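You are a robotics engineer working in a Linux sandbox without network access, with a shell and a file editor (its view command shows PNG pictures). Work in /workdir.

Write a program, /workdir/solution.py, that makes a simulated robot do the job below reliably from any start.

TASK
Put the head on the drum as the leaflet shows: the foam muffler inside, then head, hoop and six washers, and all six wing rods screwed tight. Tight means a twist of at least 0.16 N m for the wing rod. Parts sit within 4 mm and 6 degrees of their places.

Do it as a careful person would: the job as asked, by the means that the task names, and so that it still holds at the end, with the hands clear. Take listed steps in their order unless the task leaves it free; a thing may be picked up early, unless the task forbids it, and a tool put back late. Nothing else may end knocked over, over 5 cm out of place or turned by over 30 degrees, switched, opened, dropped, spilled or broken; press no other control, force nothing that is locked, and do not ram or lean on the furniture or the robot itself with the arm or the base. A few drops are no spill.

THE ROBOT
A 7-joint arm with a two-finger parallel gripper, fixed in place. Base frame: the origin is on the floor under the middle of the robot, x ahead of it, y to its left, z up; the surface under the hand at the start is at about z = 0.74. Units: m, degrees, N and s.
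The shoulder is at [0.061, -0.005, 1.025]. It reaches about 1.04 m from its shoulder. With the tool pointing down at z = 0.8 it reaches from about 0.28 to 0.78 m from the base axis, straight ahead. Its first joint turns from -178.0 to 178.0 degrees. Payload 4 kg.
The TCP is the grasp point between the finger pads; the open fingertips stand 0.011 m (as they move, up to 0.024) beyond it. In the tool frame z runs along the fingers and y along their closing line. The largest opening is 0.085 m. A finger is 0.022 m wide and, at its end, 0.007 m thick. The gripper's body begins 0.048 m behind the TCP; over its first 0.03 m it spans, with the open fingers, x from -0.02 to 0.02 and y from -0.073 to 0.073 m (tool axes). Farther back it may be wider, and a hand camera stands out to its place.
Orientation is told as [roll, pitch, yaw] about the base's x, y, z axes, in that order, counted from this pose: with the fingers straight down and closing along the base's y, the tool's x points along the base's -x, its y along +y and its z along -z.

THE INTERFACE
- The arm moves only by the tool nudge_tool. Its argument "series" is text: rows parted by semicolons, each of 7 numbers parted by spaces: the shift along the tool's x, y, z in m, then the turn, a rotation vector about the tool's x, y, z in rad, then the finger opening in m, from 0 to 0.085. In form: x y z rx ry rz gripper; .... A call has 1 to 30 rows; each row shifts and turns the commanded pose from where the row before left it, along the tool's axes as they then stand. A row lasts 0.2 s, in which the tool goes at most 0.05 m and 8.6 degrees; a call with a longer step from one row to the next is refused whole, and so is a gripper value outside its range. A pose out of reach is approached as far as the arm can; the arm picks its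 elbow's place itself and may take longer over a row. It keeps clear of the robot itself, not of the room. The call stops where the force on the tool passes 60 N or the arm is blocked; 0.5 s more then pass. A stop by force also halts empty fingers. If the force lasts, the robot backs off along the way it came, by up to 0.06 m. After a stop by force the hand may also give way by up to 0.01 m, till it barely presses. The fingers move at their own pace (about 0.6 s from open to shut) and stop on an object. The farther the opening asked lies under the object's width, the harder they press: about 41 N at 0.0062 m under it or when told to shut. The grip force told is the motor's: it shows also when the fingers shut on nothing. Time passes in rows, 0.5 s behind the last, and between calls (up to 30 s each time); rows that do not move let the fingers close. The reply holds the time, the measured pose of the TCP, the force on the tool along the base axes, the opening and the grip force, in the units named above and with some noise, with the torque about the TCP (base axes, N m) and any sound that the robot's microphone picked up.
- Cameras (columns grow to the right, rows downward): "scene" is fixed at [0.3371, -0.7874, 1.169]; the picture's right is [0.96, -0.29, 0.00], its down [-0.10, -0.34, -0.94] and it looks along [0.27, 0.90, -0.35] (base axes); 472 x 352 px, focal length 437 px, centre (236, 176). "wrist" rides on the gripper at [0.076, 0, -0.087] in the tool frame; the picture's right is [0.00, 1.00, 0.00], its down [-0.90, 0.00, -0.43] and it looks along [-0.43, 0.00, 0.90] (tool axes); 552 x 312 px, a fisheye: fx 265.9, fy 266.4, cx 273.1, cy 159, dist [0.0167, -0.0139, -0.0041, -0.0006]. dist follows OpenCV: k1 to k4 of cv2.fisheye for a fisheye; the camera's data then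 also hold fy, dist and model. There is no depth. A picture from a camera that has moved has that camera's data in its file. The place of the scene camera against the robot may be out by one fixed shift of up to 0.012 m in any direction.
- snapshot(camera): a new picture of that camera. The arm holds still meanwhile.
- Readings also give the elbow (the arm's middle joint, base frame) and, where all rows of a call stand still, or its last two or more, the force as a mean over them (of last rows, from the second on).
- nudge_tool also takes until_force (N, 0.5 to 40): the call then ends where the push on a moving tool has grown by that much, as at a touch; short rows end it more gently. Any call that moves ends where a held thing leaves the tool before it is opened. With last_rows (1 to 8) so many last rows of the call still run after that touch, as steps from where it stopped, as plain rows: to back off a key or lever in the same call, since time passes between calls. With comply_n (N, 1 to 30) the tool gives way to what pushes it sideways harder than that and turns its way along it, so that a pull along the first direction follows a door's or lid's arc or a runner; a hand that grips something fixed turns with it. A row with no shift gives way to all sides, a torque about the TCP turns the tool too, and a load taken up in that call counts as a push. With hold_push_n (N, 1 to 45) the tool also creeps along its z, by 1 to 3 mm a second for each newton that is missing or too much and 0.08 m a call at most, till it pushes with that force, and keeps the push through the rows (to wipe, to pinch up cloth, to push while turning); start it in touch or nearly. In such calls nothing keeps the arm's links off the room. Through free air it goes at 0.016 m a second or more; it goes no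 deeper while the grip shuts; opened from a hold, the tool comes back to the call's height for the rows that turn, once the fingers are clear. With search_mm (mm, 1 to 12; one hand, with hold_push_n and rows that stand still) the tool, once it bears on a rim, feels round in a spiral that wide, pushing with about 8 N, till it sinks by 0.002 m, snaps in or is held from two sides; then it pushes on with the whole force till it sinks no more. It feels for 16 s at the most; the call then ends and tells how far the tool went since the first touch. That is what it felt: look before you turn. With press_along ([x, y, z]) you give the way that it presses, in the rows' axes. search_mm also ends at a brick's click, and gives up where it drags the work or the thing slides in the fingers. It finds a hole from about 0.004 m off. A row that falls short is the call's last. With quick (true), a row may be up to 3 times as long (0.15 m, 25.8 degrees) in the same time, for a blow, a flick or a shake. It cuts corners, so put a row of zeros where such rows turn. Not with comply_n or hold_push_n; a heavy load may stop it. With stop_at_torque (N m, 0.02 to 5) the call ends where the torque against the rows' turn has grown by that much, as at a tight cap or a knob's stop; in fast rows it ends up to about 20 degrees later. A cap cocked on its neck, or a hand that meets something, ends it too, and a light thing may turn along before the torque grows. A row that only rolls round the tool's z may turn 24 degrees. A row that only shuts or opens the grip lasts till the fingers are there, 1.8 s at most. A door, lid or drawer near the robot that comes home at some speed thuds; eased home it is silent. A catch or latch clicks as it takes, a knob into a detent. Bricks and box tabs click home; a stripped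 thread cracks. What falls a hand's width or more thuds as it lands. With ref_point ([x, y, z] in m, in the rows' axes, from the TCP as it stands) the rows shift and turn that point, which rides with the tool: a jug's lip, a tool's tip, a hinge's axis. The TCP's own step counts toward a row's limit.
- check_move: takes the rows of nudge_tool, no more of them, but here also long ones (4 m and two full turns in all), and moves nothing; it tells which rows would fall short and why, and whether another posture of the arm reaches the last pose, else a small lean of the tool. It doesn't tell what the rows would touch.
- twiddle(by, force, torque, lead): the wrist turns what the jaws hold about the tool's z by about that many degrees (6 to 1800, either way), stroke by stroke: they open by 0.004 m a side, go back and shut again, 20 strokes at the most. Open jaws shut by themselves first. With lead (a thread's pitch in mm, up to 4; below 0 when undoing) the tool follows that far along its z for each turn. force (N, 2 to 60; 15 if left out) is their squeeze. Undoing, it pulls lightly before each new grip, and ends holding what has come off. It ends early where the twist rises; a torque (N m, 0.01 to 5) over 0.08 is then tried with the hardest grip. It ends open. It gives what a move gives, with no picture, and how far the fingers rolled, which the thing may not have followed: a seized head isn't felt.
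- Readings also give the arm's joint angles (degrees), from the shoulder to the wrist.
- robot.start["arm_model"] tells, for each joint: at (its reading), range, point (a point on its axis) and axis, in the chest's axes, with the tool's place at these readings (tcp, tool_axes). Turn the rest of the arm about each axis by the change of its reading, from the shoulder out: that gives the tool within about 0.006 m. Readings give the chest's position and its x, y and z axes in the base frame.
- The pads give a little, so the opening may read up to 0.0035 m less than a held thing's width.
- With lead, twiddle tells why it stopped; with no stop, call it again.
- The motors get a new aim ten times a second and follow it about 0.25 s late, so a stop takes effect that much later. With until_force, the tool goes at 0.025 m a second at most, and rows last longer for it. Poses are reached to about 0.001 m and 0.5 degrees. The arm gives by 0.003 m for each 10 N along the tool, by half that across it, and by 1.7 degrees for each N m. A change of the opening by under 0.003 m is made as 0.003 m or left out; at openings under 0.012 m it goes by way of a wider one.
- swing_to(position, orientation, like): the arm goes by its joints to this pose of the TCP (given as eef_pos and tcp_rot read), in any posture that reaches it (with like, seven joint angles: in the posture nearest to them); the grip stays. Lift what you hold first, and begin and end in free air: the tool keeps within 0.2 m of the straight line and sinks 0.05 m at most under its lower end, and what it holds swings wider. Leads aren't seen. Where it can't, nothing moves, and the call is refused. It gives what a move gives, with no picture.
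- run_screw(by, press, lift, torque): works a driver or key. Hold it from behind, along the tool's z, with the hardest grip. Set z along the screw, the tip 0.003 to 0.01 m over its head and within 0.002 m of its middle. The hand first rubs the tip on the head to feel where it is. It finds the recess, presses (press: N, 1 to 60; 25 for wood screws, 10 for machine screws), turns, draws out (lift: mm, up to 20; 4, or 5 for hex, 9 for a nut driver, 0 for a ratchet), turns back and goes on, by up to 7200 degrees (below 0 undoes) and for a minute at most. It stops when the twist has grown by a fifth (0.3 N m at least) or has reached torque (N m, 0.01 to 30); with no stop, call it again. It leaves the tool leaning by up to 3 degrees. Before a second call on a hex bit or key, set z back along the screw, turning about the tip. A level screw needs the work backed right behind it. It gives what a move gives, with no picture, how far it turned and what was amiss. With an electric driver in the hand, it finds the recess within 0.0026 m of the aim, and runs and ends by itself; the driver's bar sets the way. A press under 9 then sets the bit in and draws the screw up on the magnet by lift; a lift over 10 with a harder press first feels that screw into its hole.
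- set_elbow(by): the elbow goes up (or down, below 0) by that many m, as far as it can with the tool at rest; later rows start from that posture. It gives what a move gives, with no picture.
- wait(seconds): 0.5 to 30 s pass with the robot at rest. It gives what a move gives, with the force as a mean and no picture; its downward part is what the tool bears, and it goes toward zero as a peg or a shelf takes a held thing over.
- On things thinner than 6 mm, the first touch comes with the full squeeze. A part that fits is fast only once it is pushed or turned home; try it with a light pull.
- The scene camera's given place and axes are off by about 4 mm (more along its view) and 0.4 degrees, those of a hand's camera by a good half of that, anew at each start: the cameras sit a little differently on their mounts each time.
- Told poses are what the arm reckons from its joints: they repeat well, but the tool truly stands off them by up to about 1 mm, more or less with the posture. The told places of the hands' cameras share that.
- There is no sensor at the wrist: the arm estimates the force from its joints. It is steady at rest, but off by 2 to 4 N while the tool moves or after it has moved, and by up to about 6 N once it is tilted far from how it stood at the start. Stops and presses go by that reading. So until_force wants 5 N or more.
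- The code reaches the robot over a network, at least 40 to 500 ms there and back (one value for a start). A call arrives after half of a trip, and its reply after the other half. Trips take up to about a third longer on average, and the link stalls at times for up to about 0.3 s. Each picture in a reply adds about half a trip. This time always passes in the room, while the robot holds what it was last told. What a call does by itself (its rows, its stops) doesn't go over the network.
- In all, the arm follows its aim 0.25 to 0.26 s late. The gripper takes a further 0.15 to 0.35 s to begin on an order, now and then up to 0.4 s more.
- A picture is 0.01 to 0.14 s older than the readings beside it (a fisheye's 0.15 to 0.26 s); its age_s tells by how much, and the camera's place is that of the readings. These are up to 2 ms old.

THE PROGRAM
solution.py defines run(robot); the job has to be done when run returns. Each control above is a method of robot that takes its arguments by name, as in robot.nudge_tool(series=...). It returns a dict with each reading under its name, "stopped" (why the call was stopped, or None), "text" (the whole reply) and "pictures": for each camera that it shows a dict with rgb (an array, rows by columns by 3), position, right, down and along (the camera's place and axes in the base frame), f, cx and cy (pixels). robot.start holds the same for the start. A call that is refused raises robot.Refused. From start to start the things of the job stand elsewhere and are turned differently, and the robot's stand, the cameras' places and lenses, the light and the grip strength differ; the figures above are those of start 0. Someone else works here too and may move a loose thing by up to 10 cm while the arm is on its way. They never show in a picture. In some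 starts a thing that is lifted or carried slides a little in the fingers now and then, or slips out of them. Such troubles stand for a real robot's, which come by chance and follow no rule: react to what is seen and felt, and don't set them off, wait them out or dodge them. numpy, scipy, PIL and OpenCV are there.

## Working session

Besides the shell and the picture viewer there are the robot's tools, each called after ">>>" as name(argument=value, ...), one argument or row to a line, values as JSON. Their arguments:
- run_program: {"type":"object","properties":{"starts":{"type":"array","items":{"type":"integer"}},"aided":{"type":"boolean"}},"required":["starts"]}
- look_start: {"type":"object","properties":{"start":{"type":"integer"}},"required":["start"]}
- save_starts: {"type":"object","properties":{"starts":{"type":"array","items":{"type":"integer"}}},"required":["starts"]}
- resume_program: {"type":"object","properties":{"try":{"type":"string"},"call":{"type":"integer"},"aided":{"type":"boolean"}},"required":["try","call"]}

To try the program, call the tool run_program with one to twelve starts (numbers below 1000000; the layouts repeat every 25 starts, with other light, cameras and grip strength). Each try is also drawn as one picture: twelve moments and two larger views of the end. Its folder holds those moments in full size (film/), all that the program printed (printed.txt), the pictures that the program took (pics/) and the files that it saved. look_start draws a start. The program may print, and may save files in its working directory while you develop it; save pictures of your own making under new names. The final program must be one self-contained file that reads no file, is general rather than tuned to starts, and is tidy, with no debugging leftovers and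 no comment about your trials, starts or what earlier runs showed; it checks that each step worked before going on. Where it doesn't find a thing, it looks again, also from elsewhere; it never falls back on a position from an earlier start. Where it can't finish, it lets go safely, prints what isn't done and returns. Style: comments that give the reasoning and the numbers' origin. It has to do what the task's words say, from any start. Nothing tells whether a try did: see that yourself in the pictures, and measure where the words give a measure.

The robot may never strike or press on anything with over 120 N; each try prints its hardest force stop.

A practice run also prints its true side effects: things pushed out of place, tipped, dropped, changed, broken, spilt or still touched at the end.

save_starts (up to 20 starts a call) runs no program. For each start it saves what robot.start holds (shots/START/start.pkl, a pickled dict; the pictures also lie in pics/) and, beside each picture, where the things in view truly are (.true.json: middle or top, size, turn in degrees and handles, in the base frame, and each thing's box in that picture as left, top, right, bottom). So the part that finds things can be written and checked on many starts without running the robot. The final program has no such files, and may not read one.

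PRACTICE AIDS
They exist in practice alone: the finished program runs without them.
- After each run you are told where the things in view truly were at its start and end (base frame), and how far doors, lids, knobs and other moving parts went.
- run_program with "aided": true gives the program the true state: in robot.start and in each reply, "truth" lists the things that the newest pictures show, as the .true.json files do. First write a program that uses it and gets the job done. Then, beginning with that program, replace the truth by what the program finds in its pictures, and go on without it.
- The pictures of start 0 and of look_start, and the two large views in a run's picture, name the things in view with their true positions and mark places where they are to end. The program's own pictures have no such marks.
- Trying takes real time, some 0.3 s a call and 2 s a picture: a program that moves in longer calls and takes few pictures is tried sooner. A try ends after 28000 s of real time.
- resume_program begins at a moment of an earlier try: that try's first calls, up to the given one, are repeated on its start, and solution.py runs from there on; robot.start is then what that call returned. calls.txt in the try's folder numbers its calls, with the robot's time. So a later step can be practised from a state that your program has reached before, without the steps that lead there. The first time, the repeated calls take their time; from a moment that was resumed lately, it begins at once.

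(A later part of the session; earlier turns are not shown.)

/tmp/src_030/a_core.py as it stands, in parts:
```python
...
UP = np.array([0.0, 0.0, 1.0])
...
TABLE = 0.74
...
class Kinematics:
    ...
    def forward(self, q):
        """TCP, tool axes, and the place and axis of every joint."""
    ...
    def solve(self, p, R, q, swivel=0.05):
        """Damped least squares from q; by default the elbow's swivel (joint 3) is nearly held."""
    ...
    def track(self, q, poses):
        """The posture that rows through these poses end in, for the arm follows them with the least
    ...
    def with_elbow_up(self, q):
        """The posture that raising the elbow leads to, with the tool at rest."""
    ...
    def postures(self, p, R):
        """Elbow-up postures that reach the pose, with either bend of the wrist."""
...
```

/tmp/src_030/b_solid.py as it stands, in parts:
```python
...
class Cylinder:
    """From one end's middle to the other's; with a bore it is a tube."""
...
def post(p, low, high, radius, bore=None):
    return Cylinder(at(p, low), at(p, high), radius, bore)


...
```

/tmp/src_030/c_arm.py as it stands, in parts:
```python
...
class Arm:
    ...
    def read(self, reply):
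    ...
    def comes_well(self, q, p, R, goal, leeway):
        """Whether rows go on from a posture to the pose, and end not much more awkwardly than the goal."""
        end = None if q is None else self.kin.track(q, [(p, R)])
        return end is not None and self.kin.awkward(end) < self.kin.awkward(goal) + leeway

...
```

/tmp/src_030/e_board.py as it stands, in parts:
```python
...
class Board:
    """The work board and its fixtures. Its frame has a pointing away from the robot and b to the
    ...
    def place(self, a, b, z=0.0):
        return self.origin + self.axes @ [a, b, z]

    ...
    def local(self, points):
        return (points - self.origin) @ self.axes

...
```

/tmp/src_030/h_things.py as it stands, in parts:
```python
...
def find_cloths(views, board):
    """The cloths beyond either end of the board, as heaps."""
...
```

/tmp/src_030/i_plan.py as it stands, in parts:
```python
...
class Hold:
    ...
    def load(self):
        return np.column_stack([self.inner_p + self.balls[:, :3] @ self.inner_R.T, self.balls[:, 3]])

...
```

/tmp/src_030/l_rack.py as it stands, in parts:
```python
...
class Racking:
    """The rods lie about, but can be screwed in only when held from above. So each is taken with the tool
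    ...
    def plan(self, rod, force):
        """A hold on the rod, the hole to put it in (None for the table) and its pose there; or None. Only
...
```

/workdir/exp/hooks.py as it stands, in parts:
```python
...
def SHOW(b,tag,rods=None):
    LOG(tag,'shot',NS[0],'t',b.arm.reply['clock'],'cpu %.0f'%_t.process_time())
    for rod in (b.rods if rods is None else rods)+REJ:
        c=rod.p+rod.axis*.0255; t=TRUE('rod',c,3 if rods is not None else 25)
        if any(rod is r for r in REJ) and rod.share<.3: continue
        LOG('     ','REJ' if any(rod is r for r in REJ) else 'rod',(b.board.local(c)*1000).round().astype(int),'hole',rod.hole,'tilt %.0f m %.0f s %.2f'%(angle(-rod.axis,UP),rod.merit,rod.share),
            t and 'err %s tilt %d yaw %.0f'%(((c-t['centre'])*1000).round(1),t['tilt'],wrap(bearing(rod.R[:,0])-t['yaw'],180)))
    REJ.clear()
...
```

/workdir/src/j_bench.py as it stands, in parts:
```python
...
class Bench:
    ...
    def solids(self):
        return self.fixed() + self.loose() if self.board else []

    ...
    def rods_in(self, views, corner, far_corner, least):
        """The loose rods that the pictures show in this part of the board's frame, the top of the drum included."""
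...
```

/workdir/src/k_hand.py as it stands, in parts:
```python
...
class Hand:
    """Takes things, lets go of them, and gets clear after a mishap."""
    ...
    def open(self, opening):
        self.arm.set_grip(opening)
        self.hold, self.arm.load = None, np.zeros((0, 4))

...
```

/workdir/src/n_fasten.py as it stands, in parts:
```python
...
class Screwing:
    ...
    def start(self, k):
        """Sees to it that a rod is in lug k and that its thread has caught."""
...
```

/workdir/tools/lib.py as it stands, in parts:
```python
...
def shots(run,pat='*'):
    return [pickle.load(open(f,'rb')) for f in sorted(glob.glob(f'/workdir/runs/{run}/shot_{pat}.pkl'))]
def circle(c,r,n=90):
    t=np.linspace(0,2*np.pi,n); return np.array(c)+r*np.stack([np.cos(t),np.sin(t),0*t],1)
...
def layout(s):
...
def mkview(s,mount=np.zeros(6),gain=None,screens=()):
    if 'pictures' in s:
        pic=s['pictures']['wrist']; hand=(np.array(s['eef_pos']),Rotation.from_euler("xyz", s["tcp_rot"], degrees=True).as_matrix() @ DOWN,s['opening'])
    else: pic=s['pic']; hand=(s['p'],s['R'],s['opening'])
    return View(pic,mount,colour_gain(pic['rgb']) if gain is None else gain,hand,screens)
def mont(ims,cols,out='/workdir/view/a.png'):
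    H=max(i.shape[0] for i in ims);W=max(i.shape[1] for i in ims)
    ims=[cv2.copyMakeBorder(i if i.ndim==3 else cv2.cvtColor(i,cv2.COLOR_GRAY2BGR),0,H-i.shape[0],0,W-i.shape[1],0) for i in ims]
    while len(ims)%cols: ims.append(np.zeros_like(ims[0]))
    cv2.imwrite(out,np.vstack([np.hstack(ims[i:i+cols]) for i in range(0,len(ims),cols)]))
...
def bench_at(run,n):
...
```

```bash
cd /workdir && sed -n 225,275p runs/030_start226/log.txt | grep -v REJ | cut -c1-230; ls runs/030_start226 | grep -v shot_ | head -20; ls runs/030_start226/film; awk '$2>770 && $2<830' runs/030_start226/calls.txt; cat src/a_core.py | sed -n 1,187p
```

```text
   rows 25 False gave [ 16.  55. -55.  28.  21. 100.  72.] plan [ 15.  56. -57.  28.  23. 101.  72.] elbow [ 16.  55. -54.  28.  19. 100.  73.] plan [ 23.  50. -15.  29. -13. 100.  83.] 2.3s
study shot 97 t 1114.0 cpu 168
      rod [-101  475  746] hole None tilt 94 m 384 s 0.57 err [ 0.2  0.3 -0.7] tilt 96 yaw 0
PLAN w 0.0045 lean 15 theta 90 cam -1.0 way [0. 0. 1.] inner [0.0375 0.     0.0224] hole None heading -111 crowded cpu 170
   down floor 0.0022 off [-0.0004 -0.0002 -0.0005] | p [0.5531 0.4794 0.7684] err [-0.4 -0.2 -0.5] F [-0.6  0.1  0.4] op 0.015 0.1 q [36 73 -9 32 -6 79  0] t 1126.6  
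   shut | p [0.5532 0.4794 0.7688] err [-0.3 -0.2 -0.1] F [-0.6  0.3  0.5] op 0.0049 41.4 q [36 73 -9 32 -6 79  0] t 1128.1  
   lifted | p [0.5532 0.4796 0.8393] err [-0.3  0.   0.4] F [-1.4  0.  -0.6] op 0.0049 41.0 q [36 70 -9 26 -6 89 -2] t 1130.3  
study shot 100 t 1164.5 cpu 173
      rod [-244  250  747] hole None tilt 96 m 436 s 0.55 err [ 2.6 -0.2 -0.1] tilt 96 yaw 0
      rod [-297  173  747] hole None tilt 96 m 423 s 0.66 err [ 2.8 -0.3 -0.1] tilt 96 yaw 0
PLAN w 0.032 lean 51 theta 45 cam 0.7 way [0. 0. 1.] inner [-0.0076 -0.      0.0209] hole 3 heading 90  cpu 174
   down floor -0.0001 off [ 0.0002 -0.0001 -0.0002] | p [0.3808 0.2799 0.7631] err [0. 0. 0.] F [ 0.5 -4.5 -0.5] op 0.0403 0.2 q [  92   56   23  118   64   35 -161] t 1183.4 STOP stopped in row 9: the force on the tool changed by
   shut | p [0.3808 0.2797 0.7639] err [ 0.  -0.2 -0. ] F [ 0.5 -4.8 -1.2] op 0.0325 43.9 q [  91   56   23  118   64   35 -161] t 1185.6  
   lifted | p [0.3805 0.2799 0.8331] err [-0.1 -0.1 -0.2] F [ 0.  -3.8 -1.2] op 0.0325 43.7 q [  90   45   22  119   59   42 -150] t 1187.7  
   hover share 0.69 tip moved [-0.0001  0.0001 -0.    ] hole 0.89 moved [0.0001 0.0004 0.0007] miss [0.0009 0.0005 0.    ]
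      in hand shot 101 true-model [-1.4 -0.2  2.4] tilt 1/0
   probe [0. 0. 0.] short 0.0007 | p [0.5171 0.3062 0.8441] err [-0.2 -0.3  0.7] F [-1.6 -1.6  0.5] op 0.0325 44.0 q [  1  46 -15 102 -59  40 -52] t 1200.8  
hole 3 shot 102 t 1210.4 cpu 174
      rod [-142  311  790] hole 3 tilt 0 m 142 s 0.94 err [-0.1  0.3 -0.5] tilt 0 yaw 1
study shot 105 t 1231.9 cpu 177
      rod [-275  366  747] hole None tilt 96 m 437 s 0.58 err [ 0.8  1.1 -0.1] tilt 96 yaw 0
PLAN w 0.032 lean 51 theta 45 cam 0.7 way [0. 0. 1.] inner [-0.0076 -0.      0.0209] hole 4 heading 75  cpu 178
   down floor -0.0001 off [ 0.0007 -0.0003 -0.001 ] | p [0.3928 0.345  0.7623] err [0. 0. 0.] F [-1.3 -1.9  1.5] op 0.0403 0.0 q [ 11  55  -7 114 -82  46 165] t 1245.8 STOP stopped in row 9: the force on the tool changed by as muc
   shut | p [0.3925 0.3453 0.7636] err [-0.3  0.3  0.5] F [-1.6 -1.6  0.6] op 0.0318 43.8 q [ 11  55  -7 114 -82  46 165] t 1248.0  
   lifted | p [0.3916 0.3449 0.833 ] err [-0.5 -0.4 -0.3] F [-1.3 -0.1 -0.6] op 0.0318 43.8 q [ 11  45  -7 116 -75  49 154] t 1250.2  
   hover share 0.62 tip moved [ 0.     -0.0006 -0.0002] hole 0.12 moved [-0.0001  0.      0.    ] miss [0.0007 0.0009 0.    ]
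      in hand shot 106 true-model [-1.4  0.1  0.3] tilt 1/0
   probe [0. 0. 0.] short -0.0002 | p [0.5114 0.3535 0.8432] err [-0.5 -0.7 -0.2] F [-1.5 -1.5 -1.2] op 0.0318 44.3 q [ 27  41  11 112 -96  43 -41] t 1266.7  
hole 4 shot 107 t 1276.8 cpu 178
      rod [-143  358  790] hole 4 tilt 0 m 143 s 0.93 err [ 0.1  0.7 -0.5] tilt 0 yaw 1
study shot 110 t 1304.0 cpu 180
      rod [-299  174  747] hole None tilt 96 m 429 s 0.66 err [ 1.1  0.4 -0.1] tilt 96 yaw 0
PLAN w 0.032 lean 51 theta 45 cam 0.7 way [0. 0. 1.] inner [-0.0076 -0.      0.0209] hole 2 heading 135  cpu 181
   down floor -0.0001 off [ 0.0001 -0.0001 -0.0004] | p [0.3332 0.2142 0.7629] err [0. 0. 0.] F [-0.1 -3.2  0.5] op 0.0403 0.5 q [  87   55   16  117   46   45 -160] t 1318.0 STOP stopped in row 9: the force on the tool changed by
   shut | p [0.3334 0.2139 0.7639] err [ 0.2 -0.3  0.2] F [ 0.3 -3.8 -0.3] op 0.0318 44.0 q [  87   55   16  117   46   46 -160] t 1320.2  
   lifted | p [0.3323 0.2143 0.8331] err [-0.8 -0.  -0.2] F [ 0.2 -3.7 -0.9] op 0.0318 44.3 q [  87   45   16  118   43   53 -153] t 1322.3  
   hover share 0.65 tip moved [ 0.0008  0.0003 -0.    ] hole 0.56 moved [-0.0003  0.0003  0.0007] miss [-0.0009  0.0007  0.    ]
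      in hand shot 111 true-model [-1.   0.5  1.3] tilt 1/0
   probe [-0.  0.  0.] short 0.0000 | p [0.5308 0.265  0.8434] err [0.5 0.  0. ] F [-1.4 -0.2  0.8] op 0.0318 43.7 q [  4  62 -13  61 -25  85 -50] t 1335.2  
hole 2 shot 112 t 1343.9 cpu 182
      rod [-143  264  790] hole 2 tilt 0 m 124 s 0.89 err [ 0.4  0.7 -0.5] tilt 0 yaw 1
===== drawing the drum within reach t 1343.9 cpu 182
   round 0.78 0.77 [0.6943 0.0158 0.8119] tilt 0.3
  located shell shot 114 [0.0353 0.0004 0.812 ] true-model [-1.2 -0.8  0. ] tilt 0/0.0 yaw -0.2 | free 0.77 [ 0.1  0.  -0.1] tilt 0.3
draw need 0.06
   down floor 0.0361 off [ 0.0002  0.     -0.0001] | p [0.5672 0.0153 0.816 ] err [ 0.2  0.  -0.1] F [-1.2 -2.4 -0.5] op 0.036 0.0 q [ -3  37  -6 103   9  30  -9] t 1363.1  
   shut | p [0.5671 0.0152 0.8165] err [ 0.1 -0.1  0.4] F [-1.2 -3.6  0.1] op 0.0161 43.5 q [ -3  37  -6 103   9  30  -9] t 1364.3  
   drawn | p [0.4968 0.014  0.8163] err [4.8 0.2 0.2] F [ 6.9 -0.1 -1. ] op 0.0161 44.3 q [ -2  31  -6 118   9  21 -10] t 1366.7  
calls.txt
film
film.png
log.txt
pics
printed.txt
solution.py
00_0s.png
01_74s.png
02_144s.png
03_291s.png
04_558s.png
05_789s.png
06_1096s.png
07_1350s.png
08_1842s.png
09_2511s.png
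10_2786s.png
11_3119s.png
436 771.9 s nudge_tool
437 772.8 s nudge_tool
438 774.0 s wait
439 774.2 s snapshot
440 789.5 s nudge_tool
441 790.7 s wait
442 792.1 s nudge_tool
443 793.0 s nudge_tool
444 795.9 s nudge_tool
445 797.1 s wait
446 798.0 s nudge_tool
447 798.9 s nudge_tool
448 800.8 s nudge_tool
449 802.0 s wait
450 802.9 s nudge_tool
451 803.8 s nudge_tool
452 807.2 s nudge_tool
453 809.9 s set_elbow
454 812.2 s nudge_tool
455 813.4 s wait
456 813.6 s snapshot
457 816.7 s nudge_tool
458 817.8 s nudge_tool
459 819.0 s wait
460 819.2 s snapshot
461 822.2 s nudge_tool
462 823.1 s nudge_tool
463 824.3 s wait
464 824.5 s snapshot
from contextlib import contextmanager, suppress
from functools import cached_property, lru_cache, partial
from itertools import islice, product

import cv2
import numpy as np
from scipy import ndimage
from scipy.optimize import least_squares
from scipy.spatial import cKDTree
from scipy.spatial.transform import Rotation

UP = np.array([0.0, 0.0, 1.0])
DOWN = np.diag([-1.0, 1.0, -1.0])      # tool axes at roll = pitch = yaw = 0
TABLE = 0.74
CAMERA = np.array([0.076, 0.0, -0.087])     # the hand's camera in the tool frame


class Failed(Exception):
    """A step could not be done."""


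class Mishap(Failed):
    """A try at a step went wrong in a way that a fresh look and a new try may mend."""


def unit(v):
    v = np.asarray(v, float)
    return v / np.linalg.norm(v)


def turn(axis, degrees):
    return Rotation.from_rotvec(unit(axis) * np.radians(degrees)).as_matrix()


def heading(degrees):
    return np.array([np.cos(np.radians(degrees)), np.sin(np.radians(degrees)), 0.0])


def bearing(v):
    return float(np.degrees(np.arctan2(v[1], v[0])))


def wrap(degrees, period=360.0):
    return (degrees + period / 2) % period - period / 2


def angle(u, v):
    return float(np.degrees(np.arccos(np.clip(unit(u) @ unit(v), -1, 1))))


def turn_onto(u, v):
    """The least turn that takes one direction to the other."""
    return turn(np.cross(u, v) + 1e-9, angle(u, v))


def turn_between(A, B):
    return float(np.degrees(np.arccos(np.clip((np.trace(A.T @ B) - 1) / 2, -1, 1))))


def at(p, z):
    return np.array([p[0], p[1], z])


def tool(yaw, lean=0.0, roll=0.0):
    """Tool axes: the fingers lean from straight down toward the heading yaw, and the
    camera (at roll 0) is behind them, looking that way too."""
    return turn(UP, yaw) @ turn([0, 1, 0], -lean) @ DOWN @ turn(UP, roll)


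def frame(z, y):
    """Axes with the given z, and a y as near as can be to the given one."""
    z = unit(z)
    x = unit(np.cross(y, z))
    return np.column_stack([x, np.cross(z, x), z])


def tip_reach(opening):
    """How far the fingertips stand beyond the TCP. They swing on parallel links, 57.5 mm long,
    which gives the stated 11 mm when open and 24 mm when shut."""
    return np.sqrt(0.0575 ** 2 - (opening / 2 - 0.0055) ** 2) - 0.033


class Kinematics:
    """The arm's own model, used to choose postures that keep clear of the joint limits."""

    def __init__(self, start):
        model = start["arm_model"]
        chest = np.array(start["chest position"])
        self.zero = np.array(model["at"], float)
        self.limit = np.array(model["range"], float)
        self.points = np.array(model["point"]) + chest
        self.axes = np.array([unit(a) for a in model["axis"]])
        self.cross = np.array([np.cross(np.eye(3), a) for a in self.axes])
        self.tcp = np.array(model["tcp"]) + chest
        self.tool_axes = Rotation.from_matrix(np.array(model["tool_axes"]).T).as_matrix()

    def forward(self, q):
        """TCP, tool axes, and the place and axis of every joint."""
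        R, t = np.eye(3), np.zeros(3)
        points, axes = np.empty((7, 3)), np.empty((7, 3))
        for i, a in enumerate(np.radians(q - self.zero)):
            points[i], axes[i] = R @ self.points[i] + t, R @ self.axes[i]
            K = self.cross[i]
            R = R @ (np.eye(3) + np.sin(a) * K + (1 - np.cos(a)) * K @ K)
            t = points[i] - R @ self.points[i]
        return R @ self.tcp + t, R @ self.tool_axes, points, axes

    def solve(self, p, R, q, swivel=0.05):
        """Damped least squares from q; by default the elbow's swivel (joint 3) is nearly held."""
        q = np.array(q, float)
        weight = np.array([1, 1, swivel, 1, 1, 1, 1])
        for _ in range(40):
            here, axes_now, points, axes = self.forward(q)
            error = np.r_[p - here, 0.3 * Rotation.from_matrix(R @ axes_now.T).as_rotvec()]
            size = np.linalg.norm(error)
            if size < 3e-4:
                return q
            J = np.vstack([np.cross(axes, here - points).T, 0.3 * axes.T]) * weight
            step = weight * (J.T @ np.linalg.solve(J @ J.T + 2e-4 * np.eye(6), error))
            q += np.degrees(step * min(1.0, 0.5 / np.abs(step).max()))
        return None

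    def margin(self, q):
        """Degrees left to the nearest joint limit; a nearly straight elbow counts as one."""
        return min(np.min(q - self.limit[:, 0]), np.min(self.limit[:, 1] - q), q[3] - 12)

    def awkward(self, q):
        """How much a posture is to be avoided: near a limit, with the elbow swung out or low, or the
        wrist turned over or nearly straight."""
        return (3 * max(25 - self.margin(q), 0) + 0.8 * abs(q[2]) + 2 * max(q[1] - 80, 0)
                + 0.6 * max(abs(q[4]) - 90, 0) + 2 * max(20 - abs(q[5]), 0))

    def track(self, q, poses):
        """The posture that rows through these poses end in, for the arm follows them with the least
        motion of its joints; None if that runs into a limit."""
        least = min(2, self.margin(q) - 1)
        for p, R in poses:
            q = self.solve(p, R, q, swivel=1)
            if q is None or self.margin(q) < least:
                return None
        return q

    def with_elbow_up(self, q):
        """The posture that raising the elbow leads to, with the tool at rest."""
        p, R = self.forward(q)[:2]
        for swivel in np.arange(abs(q[2]) - 6, 14, -6):
            higher = self.solve(p, R, np.r_[q[:2], np.sign(q[2]) * swivel, q[3:]])
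            if higher is None or self.margin(higher) < 3 or np.abs(higher - q).max() > 30:
                break
            q = higher
        return q

    def postures(self, p, R):
        """Elbow-up postures that reach the pose, with either bend of the wrist."""
        wrist = p - 0.31 * R[:, 2]
        found = []
        for swivel in (0, 25, -25, 55, -55):
            seed = [bearing(wrist - self.points[0]) + 0.5 * swivel, 40, swivel, 80, 0, 0, 0]
            q = self.aim_wrist(wrist, R, np.array(seed, float))
            q = None if q is None else self.solve(p, R, q)
            if q is None:
                continue
            for flip in (0, 1):
                other = wrap(q + flip * np.array([0, 0, 0, 0, 180, -2 * q[5], 180]))
                other = self.solve(p, R, other)
                if other is not None and self.margin(wrap(other)) > 0:
                    found.append(wrap(other))
        return found

    def aim_wrist(self, wrist, R, q):
        """A first guess: joints 1, 2 and 4 bring the wrist there, 5 to 7 give the orientation."""
        for _ in range(15):
            _, _, points, axes = self.forward(q)
            error = wrist - points[5]
            if np.linalg.norm(error) < 0.004:
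                break
            J = np.cross(axes[[0, 1, 3]], points[5] - points[[0, 1, 3]]).T
            step = J.T @ np.linalg.solve(J @ J.T + 1e-3 * np.eye(3), error)
            q[[0, 1, 3]] += np.degrees(step * min(1.0, 0.4 / np.abs(step).max()))
        else:
            if np.linalg.norm(error) > 0.02:
                return None
        _, straight, _, axes = self.forward(q)
        basis = frame(axes[4], axes[5])
        a, b, c = Rotation.from_matrix(basis.T @ R @ straight.T @ basis).as_euler("ZYZ", degrees=True)
        q[4:] = a, b, c * np.sign(axes[4] @ axes[6])
        return q
```

View /workdir/runs/030_start226/film/05_789s.png

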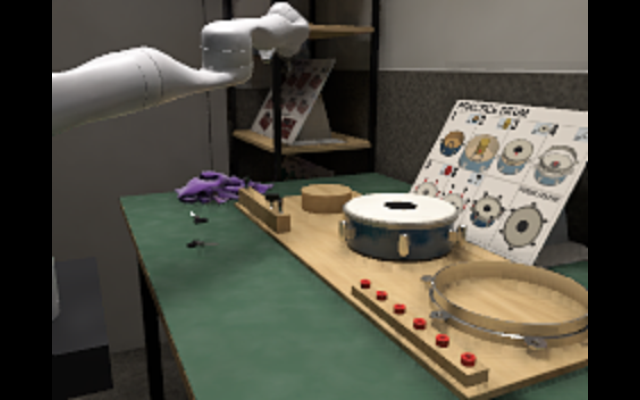

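```bash
cd /workdir && cat src/b_solid.py | sed -n 55,101p; cat src/e_board.py | sed -n 1,45p; python3 - <<'EOF'
exec(open('/workdir/tools/lib.py').read())
for n in (74,75,76,77,79,85): 
    s=shots('030_start226','%03d'%n)[0]; print(n,s['t'],s['p'],s['q'])
EOF
```

```text
        self.tree, self.radius, self.centre = cKDTree(points), radius, points.mean(0)
        self.reach = np.linalg.norm(points - self.centre, axis=1).max() + radius

    def distance(self, points):
        return np.minimum(self.tree.query(points, distance_upper_bound=0.08)[0], 0.08) - self.radius


def post(p, low, high, radius, bore=None):
    return Cylinder(at(p, low), at(p, high), radius, bore)


@lru_cache(None)
def hand_shape(opening):
    """The hand as balls (x, y, z, radius) in the tool frame. The fingertips are bare points of
    their surface; the rest, measured off pictures of the hand, is a little too big."""
    tip, h = tip_reach(opening), opening / 2
    balls = []
    for back, thick in ((0, .007), (.004, .007), (.008, .007), (.013, .008), (.019, .009), (.026, .012),
                        (.0375, .020)):
        balls += [(x, side * y, tip - back, 0) for x in np.linspace(-.011, .011, 6)
                  for y in (h, h + thick) for side in (-1, 1)]
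    for back, wide in ((.047, .031), (.059, .041), (.072, .052), (.087, .063), (.104, .063)):
        outer = min(h + wide, .075)
        balls += [(x, y, tip - back, .009) for x in (-.012, .012)
                  for y in np.linspace(.009 - outer, outer - .009, 7) if back > .06 or abs(y) > h + .008]
    balls += [(0, 0, z, .05) for z in np.arange(-.115, -.33, -.03)]
    balls += [(.078, y, -.095, .022) for y in (-.008, .008)] + [(.055, 0, -.115, .022)]
    balls += [(.055, y, -.175, .032) for y in (-.02, .02)]
    return np.array(balls)


TIP_CORNERS = [0, 1, 2, 3, 20, 21, 22, 23]      # among the hand's balls


def gaps(points, radii, solids):
    """The least gap between a group of balls (the last axis but one) and the table or the solids."""
    gap = (points[..., 2] - radii).min(-1) - TABLE
    low, high = points.reshape(-1, 3).min(0), points.reshape(-1, 3).max(0)
    for solid in solids:
        if np.linalg.norm(solid.centre - np.clip(solid.centre, low, high)) < solid.reach + 0.08:
            gap = np.minimum(gap, (solid.distance(points) - radii).min(-1))
    return gap


def clearance(p, R, balls, solids):
    """The gap that balls riding with a tool at this pose, or at each of many poses, keep to the solids."""
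    return gaps(p[..., None, :] + balls[:, :3] @ np.swapaxes(R, -1, -2), balls[:, 3], solids)


# ---------------------------------------------------------------------------- the work board

class Board:
    """The work board and its fixtures. Its frame has a pointing away from the robot and b to the
    left; all sizes were measured off calibrated pictures."""
    TOP, HALF = 0.754, np.array([0.165, 0.435])
    RACK_TOP, STRIP_TOP, ROW = 0.792, 0.770, -0.142

    def __init__(self, x, y, yaw):
        self.origin, self.yaw, self.axes = np.array([x, y, 0.0]), yaw, turn(UP, yaw)
        self.rack_holes = [self.place(self.ROW, 0.17 + 0.047 * k, self.RACK_TOP) for k in range(6)]
        self.washer_seats = [self.place(self.ROW, -0.18 - 0.045 * k, self.STRIP_TOP) for k in range(6)]
        self.rack = self.block(-0.157, -0.127, 0.15, 0.425, self.RACK_TOP)
        self.solids = [self.block(-0.165, 0.165, -0.435, 0.435, self.TOP), self.rack,
                       self.block(-0.157, -0.127, -0.42, -0.165, self.STRIP_TOP),
                       post(self.place(0.022, 0.295), TABLE, 0.798, 0.06)]      # the head's pedestal
        self.leaflet = self.block(0.19, 0.40, -0.21, 0.21, 1.0)

    def place(self, a, b, z=0.0):
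        return self.origin + self.axes @ [a, b, z]

    def moved(self, dx, dy, degrees):
        return Board(self.origin[0] + dx, self.origin[1] + dy, self.yaw + degrees)

    def local(self, points):
        return (points - self.origin) @ self.axes

    def grid(self, corner, far_corner, step, heights):
        a, b, z = np.meshgrid(*[np.arange(low, high, step) for low, high in zip(corner, far_corner)], heights)
        return np.column_stack([a.ravel(), b.ravel(), z.ravel()]) @ self.axes.T + self.origin

    def block(self, a0, a1, b0, b1, top):
        return Box(self.place((a0 + a1) / 2, (b0 + b1) / 2, (TABLE + top) / 2), self.axes,
                   [(a1 - a0) / 2, (b1 - b0) / 2, (top - TABLE) / 2])


def find_board(views):
    """Lays the board's outline over a bird's-eye map of wood against table. Gives the best board and
    the share of its outline that the pictures bear out."""
    cell = 0.006
    x, y = np.meshgrid(np.arange(-0.5, 1.4, cell), np.arange(-1.3, 1.3, cell), indexing="ij")
    votes = np.zeros(x.shape, np.float32)
    for view in views:
74 762.9 [0.5945 0.4129 0.8108] [ 23.7  63.4  -8.8  49.9 -17.5  67.7  96.5]
75 768.5 [0.5974 0.4472 0.7993] [ 42.4  58.8  12.   58.3 -19.4  54.   36.6]
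76 774.0 [0.5102 0.5297 0.8305] [ 56.5  64.7  23.   38.9 -20.3  77.2 -23.6]
77 813.4 [0.5946 0.4142 0.8102] [ 16.6  66.5 -30.3  49.1   3.8  66.6  86.6]
79 824.3 [0.5102 0.5305 0.8311] [ 51.1  64.4   4.   37.7  -2.7  76.3 -30. ]
85 911.9 [0.5097 0.5303 0.8313] [ 52.2  64.3   7.9  38.   -6.5  76.4 -28.6]
```

```bash
cd /workdir && cat tools/mock.py | head -60; python3 - <<'EOF'
exec(open('/workdir/tools/lib.py').read())
b,s=bench_at('030_start226',76)
S=[shots('030_start226','%03d'%n)[0] for n in range(74,77)]
scr=list(b.board.solids)+[post(b.shell[0], Board.TOP, 0.829, 0.1015),Cylinder(b.head[0] - 0.013 * b.head[1][:, 2], b.head[0], 0.107)]
V=[mkview(s,s['mount'],s['gain'],scr) for s in S]
T=[shots('030_start226','%03d'%n)[0] for n in range(5,17)]
b.cloths=find_cloths([mkview(s,S[0]['mount'],s['gain'],scr) for s in T],b.board)
TRUTH.extend(s['truth'] for s in S)
b.rods=b.rods_in(V,(-0.18, 0.4), (-0.03, 0.55),375)
SHOW(b,'x')
rk=Racking(Hand(b)); hold,k,pose=rk.plan(b.rods[0],True)
a=b.arm; a.grip=hold.opening
p,R=hold.p+UP*.05,hold.R
print(p,R[:,2],[g.round() for g in a.postures(p,R)])
for goal in a.postures(p,R)[:4]:
  for level in (True,False):
    route=a.route(p,R,goal,b.solids(),TABLE,level)
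    end=route and a.kin.track(a.q,route[0])
    print(goal.round(),level,end if end is None else end.round(), end is not None and a.comes_well(a.kin.with_elbow_up(end),p,R,goal,25))
    if end is not None:
        q=a.q
        for pp,RR in route[0][::2]:
            q=a.kin.solve(pp,RR,q,swivel=1); print('     ',pp.round(3),RR[:,2].round(2),q.round(),a.kin.forward(q)[2][5].round(2))
        break
EOF
```

```text
"""kinematic dry run: no physics, vision stubbed"""
exec(open('/workdir/tools/lib.py').read())
class Mock:
    class Refused(Exception): pass
    def __init__(s,n):
        s.start=pickle.load(open(f'/workdir/shots/{n}/start.pkl','rb')); s.kin=Kinematics(s.start); s.q=np.array(s.start['joint angles'],float)
        s.p,s.R=s.kin.forward(s.q)[:2]; s.t=0; s.op=.085; s.width=lambda:0; s.roll=0; s.torque=0; s.stop=lambda o:False
    def rep(s,stopped=None):
        return dict(eef_pos=s.p.copy(),tcp_rot=Rotation.from_matrix(s.R@DOWN.T).as_euler('xyz',degrees=True),wrist_force=[0,0,0],ft_torque=[0,0,s.torque*(s.op<.02)],opening=s.op,grasp_force=20,stopped=stopped,clock=s.t,text='',**{'joint angles':s.q.copy()})
    def nudge_tool(s,series,**o):
        rows=np.array([r.split() for r in series.split(';')],float); assert len(rows)<=30
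        for r in rows:
            assert np.linalg.norm(r[:3])<=.0501 and np.degrees(np.linalg.norm(r[3:6]))<=(24 if not r[3:5].any() else 8.6) and 0<=r[6]<=.085,r
            s.p=s.p+s.R@r[:3]; s.R=s.R@Rotation.from_rotvec(r[3:6]).as_matrix(); s.t+=.2
            q=s.kin.solve(s.p,s.R,s.q,1)
            if q is None or s.kin.margin(q)<-8: print('   MOCK short',s.p,None if q is None else q.round())
            else: s.q=q
            s.op=max(r[6],s.width()) if r[6]<s.op else r[6]
            if s.stop(o): s.t+=.8; return s.rep('stop')
        s.t+=.8; return s.rep()
    def wait(s,seconds): s.t+=seconds+.3; return s.rep()
    def swing_to(s,position,orientation,like):
        
        if getattr(s,'refuse',0): raise s.Refused()
        s.p=np.array(position); s.R=Rotation.from_euler('xyz',orientation,degrees=True).as_matrix()@DOWN; s.q=s.kin.solve(s.p,s.R,like); s.t+=5; return s.rep()
    def set_elbow(s,by): s.q=s.kin.with_elbow_up(s.q); s.t+=1.5; return s.rep()
    def snapshot(s,camera): s.t+=.5; return dict(pictures=s.start['pictures'])
for h in 'KEEP ROUND MUFF EARLOG WASHLOG WINGLOG LUGLOG SHOW DROPPED TRUE_ROD TRUE_HELD'.split(): globals()[h]=lambda *a:None
def setup(n):
    r=Mock(n); b=Bench(r); o,yaw,th=layout(n); b.set_board(Board(o[0],o[1],yaw)); hand=Hand(b); W=[0]
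    g=hand.grip
    def grip(hold): W[0]=hold.width; g(hold); W[0]=.007
    hand.grip=grip; r.width=lambda:hand.hold.width if hand.hold else W[0]
    return r,b,hand
x shot 0 t 0.0 cpu 6
      rod [-103  476  747] hole None tilt 96 m 399 s 0.57 err [-0.1  0.4 -0.1] tilt 96 yaw -0
      REJ [-52 439 749] hole None tilt 78 m 53 s 0.34 err [ 50.9 -37.    2.3] tilt 96 yaw 11
      REJ [-161  393  792] hole None tilt 56 m 109 s 0.54 err [-18.6 -11.    1.6] tilt 0 yaw 26
      REJ [-166  392  790] hole None tilt 52 m 107 s 0.63 err [-23.7 -11.2  -0.3] tilt 0 yaw 21
      REJ [-34 438 752] hole None tilt 83 m 50 s 0.33 err [ 68.5 -37.9   4.8] tilt 96 yaw -68
      REJ [-34 438 752] hole None tilt 85 m 52 s 0.35 err [ 69.  -37.7   5.2] tilt 96 yaw -57
      REJ [-54 439 750] hole None tilt 77 m 56 s 0.31 err [ 49.1 -36.5   3.3] tilt 96 yaw 20
[0.5555 0.4954 0.8141] [-0.2255  0.1623 -0.9606] [array([ 38.,  75.,   0.,  20., -15.,  90., -95.]), array([ 42.,  75.,  25.,  20., -39.,  92., -91.]), array([  35.,   76.,  -25.,   19.,    8.,   90., -100.]), array([ 46.,  77.,  55.,  21., -68.,  97., -88.]), array([  32.,   79.,  -55.,   19.,   38.,   92., -105.]), array([ 38.,  75.,   0.,  20., 165., -90.,  85.]), array([ 42.,  75.,  25.,  20., 141., -92.,  89.]), array([ 46.,  77.,  55.,  21., 112., -97.,  92.]), array([  32.,   79.,  -55.,   18., -142.,  -92.,   75.])]
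[ 38.  75.   0.  20. -15.  90. -95.] True [ 43.  67.  25.  29. -38.  93. -89.] True
      [0.51 0.53 0.87] [ 0.03  0.01 -1.  ] [ 56.  63.  23.  35. -20.  82. -24.] [0.5  0.53 1.18]
      [0.516 0.521 0.87 ] [-0.02  0.03 -1.  ] [ 54.  64.  24.  33. -23.  85. -36.] [0.52 0.51 1.18]
      [0.522 0.512 0.87 ] [-0.07  0.05 -1.  ] [ 51.  65.  24.  31. -27.  88. -48.] [0.54 0.5  1.18]
      [0.528 0.503 0.87 ] [-0.12  0.08 -0.99] [ 49.  66.  25.  30. -30.  90. -60.] [0.56 0.48 1.18]
      [0.533 0.494 0.87 ] [-0.16  0.11 -0.98] [ 47.  66.  25.  29. -33.  91. -72.] [0.58 0.46 1.17]
      [0.539 0.486 0.87 ] [-0.21  0.14 -0.97] [ 44.  67.  25.  29. -36.  93. -83.] [0.6  0.44 1.17]
[ 42.  75.  25.  20. -39.  92. -91.] True [ 43.  67.  25.  29. -38.  93. -89.] True
      [0.51 0.53 0.87] [ 0.03  0.01 -1.  ] [ 56.  63.  23.  35. -20.  82. -24.] [0.5  0.53 1.18]
      [0.516 0.521 0.87 ] [-0.02  0.03 -1.  ] [ 54.  64.  24.  33. -23.  85. -36.] [0.52 0.51 1.18]
      [0.522 0.513 0.87 ] [-0.07  0.05 -1.  ] [ 51.  65.  24.  32. -27.  87. -48.] [0.54 0.5  1.18]
      [0.527 0.504 0.87 ] [-0.11  0.08 -0.99] [ 49.  65.  25.  31. -30.  89. -60.] [0.56 0.48 1.18]
      [0.533 0.495 0.87 ] [-0.16  0.11 -0.98] [ 47.  66.  25.  30. -33.  91. -71.] [0.58 0.46 1.17]
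      [0.538 0.486 0.87 ] [-0.2   0.14 -0.97] [ 44.  67.  25.  29. -37.  92. -83.] [0.6  0.44 1.17]
[  35.   76.  -25.   19.    8.   90. -100.] True [ 43.  67.  24.  28. -37.  93. -90.] True
      [0.51 0.53 0.87] [ 0.03  0.01 -1.  ] [ 56.  63.  23.  35. -20.  82. -24.] [0.5  0.53 1.18]
      [0.516 0.521 0.87 ] [-0.03  0.02 -1.  ] [ 53.  65.  24.  30. -24.  87. -36.] [0.53 0.52 1.18]
      [0.522 0.512 0.87 ] [-0.09  0.04 -1.  ] [ 50.  67.  24.  27. -27.  91. -49.] [0.55 0.5  1.18]
      [0.528 0.503 0.87 ] [-0.14  0.06 -0.99] [ 48.  68.  24.  25. -30.  93. -61.] [0.57 0.48 1.18]
      [0.533 0.494 0.87 ] [-0.18  0.1  -0.98] [ 46.  68.  24.  25. -33.  94. -73.] [0.59 0.46 1.17]
      [0.539 0.485 0.87 ] [-0.21  0.14 -0.97] [ 44.  67.  24.  27. -36.  94. -84.] [0.6  0.44 1.17]
[ 46.  77.  55.  21. -68.  97. -88.] True [ 43.  67.  25.  28. -38.  93. -89.] True
      [0.51 0.53 0.87] [ 0.03  0.01 -1.  ] [ 56.  63.  23.  35. -20.  82. -24.] [0.5  0.53 1.18]
      [0.516 0.522 0.87 ] [-0.02  0.02 -1.  ] [ 54.  65.  24.  32. -23.  86. -36.] [0.52 0.51 1.18]
      [0.521 0.513 0.87 ] [-0.07  0.04 -1.  ] [ 51.  66.  24.  29. -27.  89. -48.] [0.54 0.5  1.18]
      [0.527 0.505 0.87 ] [-0.12  0.07 -0.99] [ 49.  66.  25.  28. -30.  91. -60.] [0.56 0.48 1.18]
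      [0.532 0.496 0.87 ] [-0.16  0.1  -0.98] [ 47.  67.  25.  28. -33.  92. -72.] [0.58 0.46 1.17]
      [0.538 0.486 0.87 ] [-0.21  0.14 -0.97] [ 44.  67.  25.  28. -36.  93. -84.] [0.6  0.44 1.17]
```

```bash
cd /workdir && python3 - <<'EOF'
exec(open('/workdir/tools/lib.py').read())
ims=[cv2.imread('shots/%d/pics/000_scene.png'%n) for n in range(25)]
ims=[cv2.resize(i,None,fx=.7,fy=.7,interpolation=cv2.INTER_AREA) for i in ims]
mont(ims,5)
EOF
```

```text
(no output)
```

View /workdir/view/a.png

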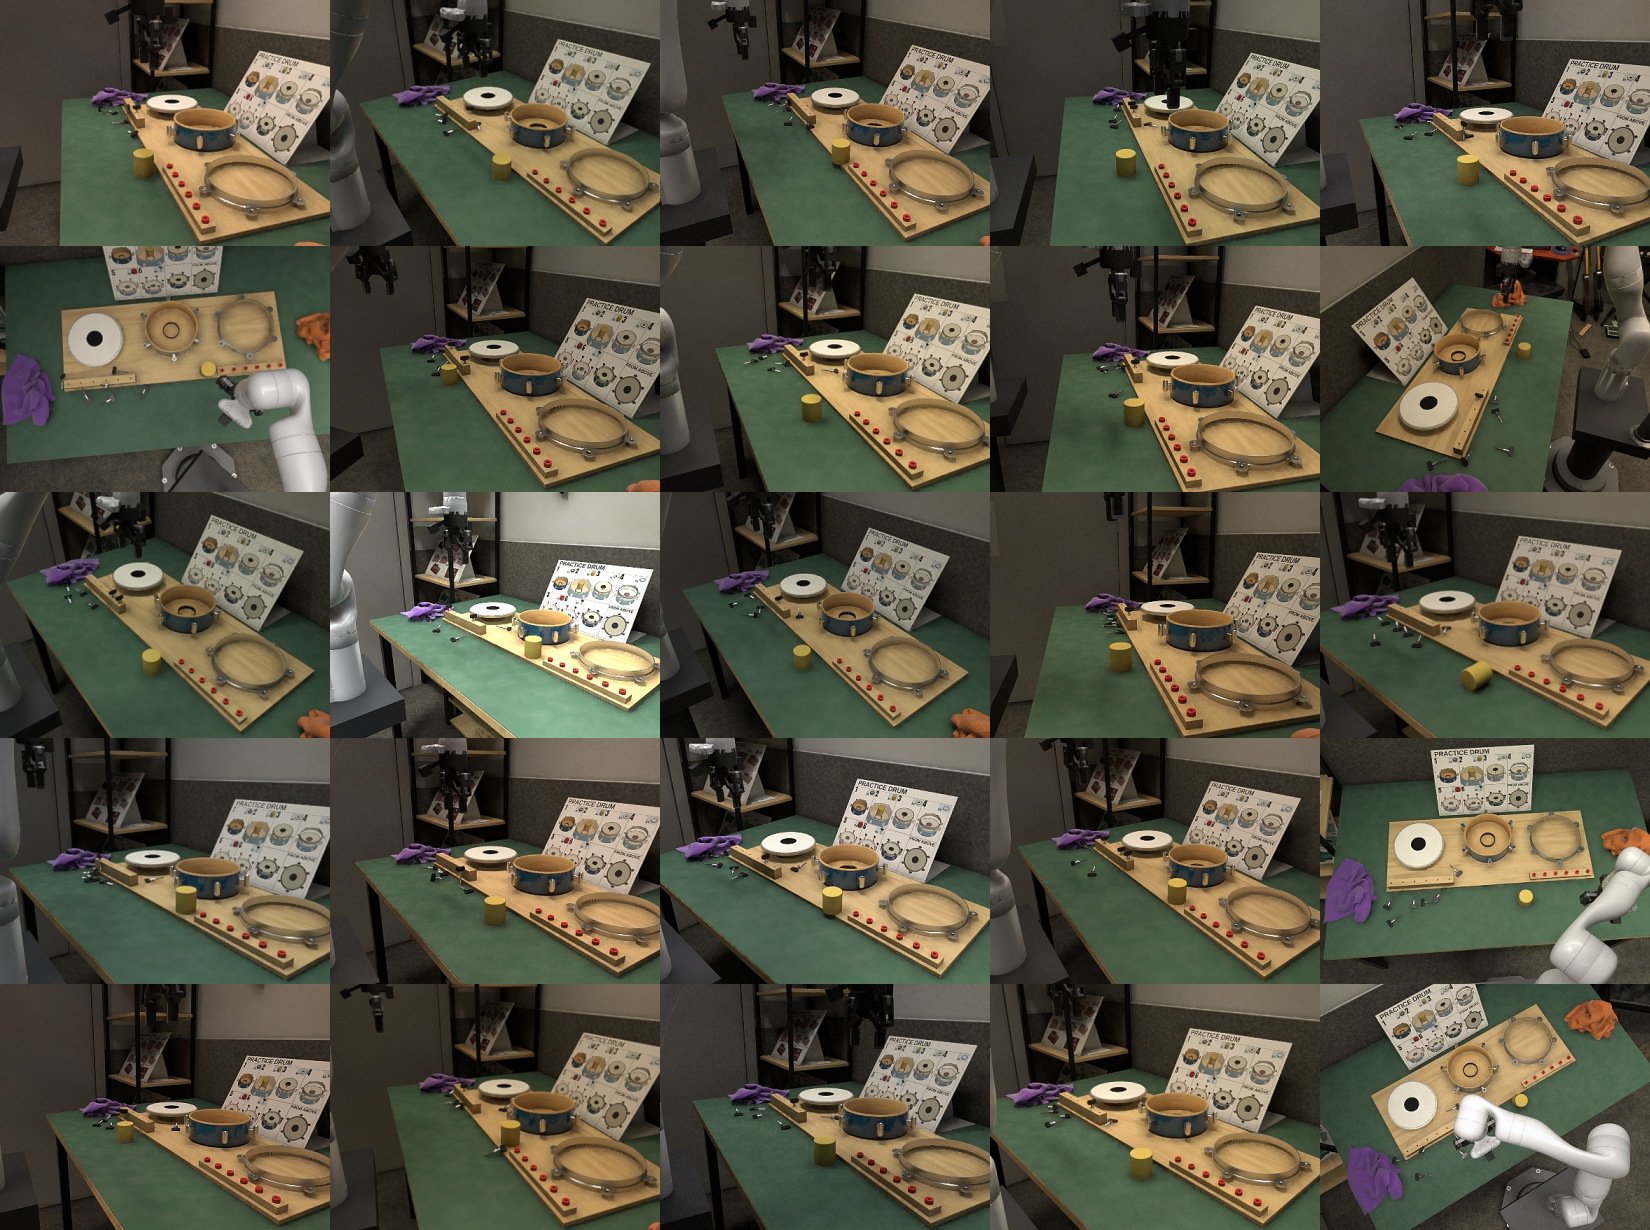

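```bash
cd /workdir && python3 - <<'EOF'
exec(open('/workdir/tools/lib.py').read())
b,s=bench_at('030_start226',76)
a=b.arm; a.grip=.015
print(b.board.origin,b.board.yaw, a.kin.limit.T)
p,R=a.kin.forward(np.array([33,74,-18,32,1,79,173.]))[:2]; p=p+UP*.05
print(p,R[:,2],[g.round() for g in a.postures(p,R)])
for goal in a.postures(p,R)[:4]:
  for level in (True,False):
    route=a.route(p,R,goal,b.solids(),TABLE,level)
    end=route and a.kin.track(a.q,route[0])
    print(goal.round(),level,end if end is None else end.round(), end is not None and a.comes_well(a.kin.with_elbow_up(end),p,R,goal,25))
    if end is not None:
        q=a.q
        for i,(pp,RR) in enumerate(route[0]):
            q=a.kin.solve(pp,RR,q,swivel=1); 
            if i%3==0: print('     ',i,b.board.local(pp).round(3),RR[:,2].round(2),q.round(),b.board.local(a.kin.forward(q)[2][5]).round(2))
        break
EOF
```

```text
[0.659  0.0154 0.    ] -0.0006085108328882927 [[-175. -126. -175.    2. -175. -117. -175.]
 [ 175.  126.  175.  145.  175.  117.  175.]]
[0.55   0.481  0.8197] [-0.2306  0.1749 -0.9572] [array([ 28.,  76., -55.,  28.,  36.,  87., 162.]), array([ 43.,  70.,  25.,  30., 141., -88.,   3.]), array([ 49.,  74.,  55.,  31., 113., -95.,   8.]), array([ 37.,  70.,   0.,  30., 164., -85.,  -3.]), array([  28.,   76.,  -55.,   29., -144.,  -87.,  -18.])]
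[ 28.  76. -55.  28.  36.  87. 162.] True None False
[ 28.  76. -55.  28.  36.  87. 162.] False [ 35.  69. -12.  24.  -5.  92. 172.] False
      0 [-0.149  0.514  0.87 ] [ 0.03  0.01 -1.  ] [ 56.  63.  23.  35. -20.  82. -24.] [-0.16  0.51  1.18]
      3 [-0.155  0.51   0.857] [-0.02 -0.   -1.  ] [ 54.  64.  19.  34. -18.  84.  -3.] [-0.15  0.51  1.17]
      6 [-0.16   0.505  0.848] [-0.06 -0.01 -1.  ] [ 52.  66.  15.  33. -16.  85.  19.] [-0.14  0.51  1.16]
      9 [-0.162  0.502  0.843] [-0.1 -0.  -1. ] [ 50.  66.  11.  32. -14.  87.  41.] [-0.13  0.5   1.15]
      12 [-0.161  0.498  0.841] [-0.13  0.01 -0.99] [ 48.  67.   7.  30. -12.  88.  64.] [-0.12  0.49  1.15]
      15 [-0.156  0.494  0.843] [-0.16  0.03 -0.99] [ 46.  68.   3.  29. -10.  89.  86.] [-0.11  0.48  1.15]
      18 [-0.148  0.49   0.847] [-0.19  0.06 -0.98] [ 43.  68.  -1.  28.  -9.  90. 109.] [-0.09  0.47  1.15]
      21 [-0.137  0.483  0.854] [-0.21  0.1  -0.97] [ 40.  68.  -5.  26.  -7.  90. 133.] [-0.07  0.45  1.16]
      24 [-0.121  0.474  0.863] [-0.22  0.14 -0.96] [ 37.  69.  -9.  25.  -6.  91. 156.] [-0.05  0.43  1.16]
[ 43.  70.  25.  30. 141. -88.   3.] True None False
[ 43.  70.  25.  30. 141. -88.   3.] False [ 26.  81. -83.  27.  63.  94. 157.] True
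      0 [-0.149  0.514  0.83 ] [ 0.03  0.01 -1.  ] [ 57.  65.  23.  39. -20.  77. -24.] [-0.16  0.51  1.14]
      3 [-0.027  0.509  0.854] [ 0.39  0.02 -0.92] [ 57.  66.  30.  38. -13.  62. -19.] [-0.15  0.5   1.14]
      6 [0.075 0.519 0.911] [ 0.68  0.08 -0.73] [ 57.  67.  36.  37.  -6.  46. -13.] [-0.13  0.49  1.14]
      9 [0.138 0.549 0.983] [ 0.84  0.2  -0.5 ] [57. 68. 40. 37.  0. 30. -6.] [-0.12  0.49  1.14]
      12 [0.161 0.596 1.047] [ 0.88  0.38 -0.28] [55. 68. 40. 36.  6. 13.  6.] [-0.11  0.48  1.14]
      15 [0.146 0.651 1.085] [ 0.79  0.59 -0.16] [50. 67. 24. 35. 18. -0. 25.] [-0.1   0.47  1.13]
      18 [0.103 0.698 1.085] [ 0.62  0.77 -0.15] [ 36.  70. -29.  32.  58.   1.  50.] [-0.09  0.46  1.13]
      21 [0.047 0.72  1.047] [ 0.4   0.87 -0.27] [ 29.  81. -84.  31.  66.  21. 108.] [-0.08  0.45  1.13]
      24 [-0.01   0.705  0.981] [ 0.18  0.86 -0.48] [ 29.  83. -92.  30.  62.  41. 133.] [-0.07  0.44  1.13]
      27 [-0.058  0.645  0.907] [-0.01  0.7  -0.72] [ 28.  83. -91.  29.  61.  61. 146.] [-0.06  0.43  1.13]
      30 [-0.093  0.545  0.849] [-0.15  0.41 -0.9 ] [ 27.  82. -87.  28.  62.  81. 154.] [-0.04  0.42  1.13]
[ 49.  74.  55.  31. 113. -95.   8.] True None False
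[ 49.  74.  55.  31. 113. -95.   8.] False [ 43.  70.  26.  29. 140. -90.   3.] True
      0 [-0.149  0.514  0.83 ] [ 0.03  0.01 -1.  ] [ 57.  65.  23.  39. -20.  77. -24.] [-0.16  0.51  1.14]
      3 [-0.028  0.509  0.852] [ 0.38  0.02 -0.92] [ 57.  66.  30.  38. -13.  62. -19.] [-0.15  0.5   1.14]
      6 [0.076 0.514 0.908] [ 0.67  0.07 -0.74] [ 57.  67.  36.  38.  -6.  47. -14.] [-0.13  0.49  1.14]
      9 [0.144 0.537 0.981] [ 0.85  0.17 -0.5 ] [57. 68. 42. 37.  0. 31. -9.] [-0.12  0.48  1.13]
      12 [0.172 0.578 1.049] [ 0.9   0.33 -0.27] [56. 69. 44. 36.  6. 15. -0.] [-0.11  0.47  1.13]
      15 [0.163 0.629 1.092] [ 0.84  0.53 -0.13] [53. 69. 37. 35. 16. -0. 14.] [-0.1   0.46  1.13]
      18 [0.127 0.679 1.099] [ 0.69  0.72 -0.1 ] [45. 67.  8. 34. 47. -8. 26.] [-0.09  0.46  1.13]
      21 [0.076 0.71  1.067] [ 0.49  0.85 -0.2 ] [ 42.  68.   1.  33.  96. -19.   2.] [-0.08  0.45  1.13]
      24 [0.02  0.708 1.004] [ 0.28  0.87 -0.4 ] [ 42.  68.   9.  32. 109. -36.  -2.] [-0.07  0.44  1.13]
      27 [-0.031  0.664  0.928] [ 0.08  0.76 -0.65] [ 43.  69.  15.  31. 120. -54.  -1.] [-0.06  0.43  1.13]
      30 [-0.073  0.578  0.863] [-0.09  0.51 -0.85] [ 43.  69.  21.  30. 130. -72.   1.] [-0.05  0.42  1.13]
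      33 [-0.109  0.466  0.83 ] [-0.23  0.17 -0.96] [ 43.  70.  26.  29. 140. -90.   3.] [-0.04  0.41  1.13]
[ 37.  70.   0.  30. 164. -85.  -3.] True None False
[ 37.  70.   0.  30. 164. -85.  -3.] False [ 26.  81. -79.  27.  59.  93. 158.] True
      0 [-0.149  0.514  0.83 ] [ 0.03  0.01 -1.  ] [ 57.  65.  23.  39. -20.  77. -24.] [-0.16  0.51  1.14]
      3 [-0.028  0.51   0.852] [ 0.39  0.02 -0.92] [ 57.  66.  30.  38. -13.  62. -18.] [-0.15  0.5   1.14]
      6 [0.07  0.523 0.906] [ 0.67  0.09 -0.74] [ 57.  67.  35.  37.  -6.  46. -12.] [-0.14  0.5   1.13]
      9 [0.131 0.558 0.974] [ 0.83  0.22 -0.51] [57. 68. 39. 37. -0. 30. -4.] [-0.13  0.49  1.13]
      12 [0.151 0.609 1.035] [ 0.86  0.41 -0.31] [55. 68. 36. 36.  5. 13.  9.] [-0.11  0.48  1.13]
      15 [0.133 0.665 1.072] [ 0.76  0.62 -0.19] [48. 67. 15. 34. 17.  1. 31.] [-0.1   0.47  1.13]
      18 [0.087 0.71  1.073] [ 0.58  0.8  -0.18] [ 34.  72. -41.  32.  52.   4.  64.] [-0.09  0.46  1.13]
      21 [0.028 0.729 1.038] [ 0.35  0.89 -0.29] [ 30.  81. -83.  31.  58.  23. 112.] [-0.08  0.45  1.13]
      24 [-0.03   0.71   0.976] [ 0.12  0.86 -0.49] [ 29.  83. -90.  30.  55.  42. 134.] [-0.07  0.44  1.13]
      27 [-0.075  0.647  0.906] [-0.06  0.7  -0.71] [ 28.  82. -88.  29.  56.  62. 146.] [-0.06  0.43  1.13]
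      30 [-0.101  0.545  0.849] [-0.18  0.41 -0.9 ] [ 27.  81. -83.  28.  57.  81. 154.] [-0.05  0.42  1.13]
```

```bash
cd /workdir && python3 - <<'EOF'
exec(open('/workdir/tools/lib.py').read())
ims=[]
for n in (19,5,9,11,24,17):
    o,yaw,th=layout(n); B=Board(o[0],o[1],yaw)
    st=pickle.load(open(f'shots/{n}/start.pkl','rb')); pic=st['pictures']['scene']
    im=cv2.resize(pic['rgb'][:,:,::-1],None,fx=1.5,fy=1.5,interpolation=cv2.INTER_CUBIC); im=np.clip(im*1.5,0,255).astype(np.uint8)
    A=np.column_stack([pic['right'],pic['down'],pic['along']])
    def pr(P):
        c=(P-pic['position'])@A; return ((c[:,:2]/c[:,2:]*pic['f']+[pic['cx'],pic['cy']])*1.5)[c[:,2]>0.05]
    for bb,col in ((.7,(0,255,0)),(.8,(0,0,255)),(-.7,(0,255,0)),(-.8,(0,0,255))):
        for u in pr(np.array([B.place(x,bb,.74) for x in np.arange(-.4,.41,.1)])): cv2.circle(im,tuple(u.astype(int)),2,col,-1)
    for aa,col in ((-.4,(255,255,0)),(.4,(255,0,255))):
        for u in pr(np.array([B.place(aa,x,.74) for x in np.arange(-.6,.61,.1)])): cv2.circle(im,tuple(u.astype(int)),2,col,-1)
    ims.append(im)
mont(ims,3,'view/b.png')
EOF
```

```text
(no output)
```

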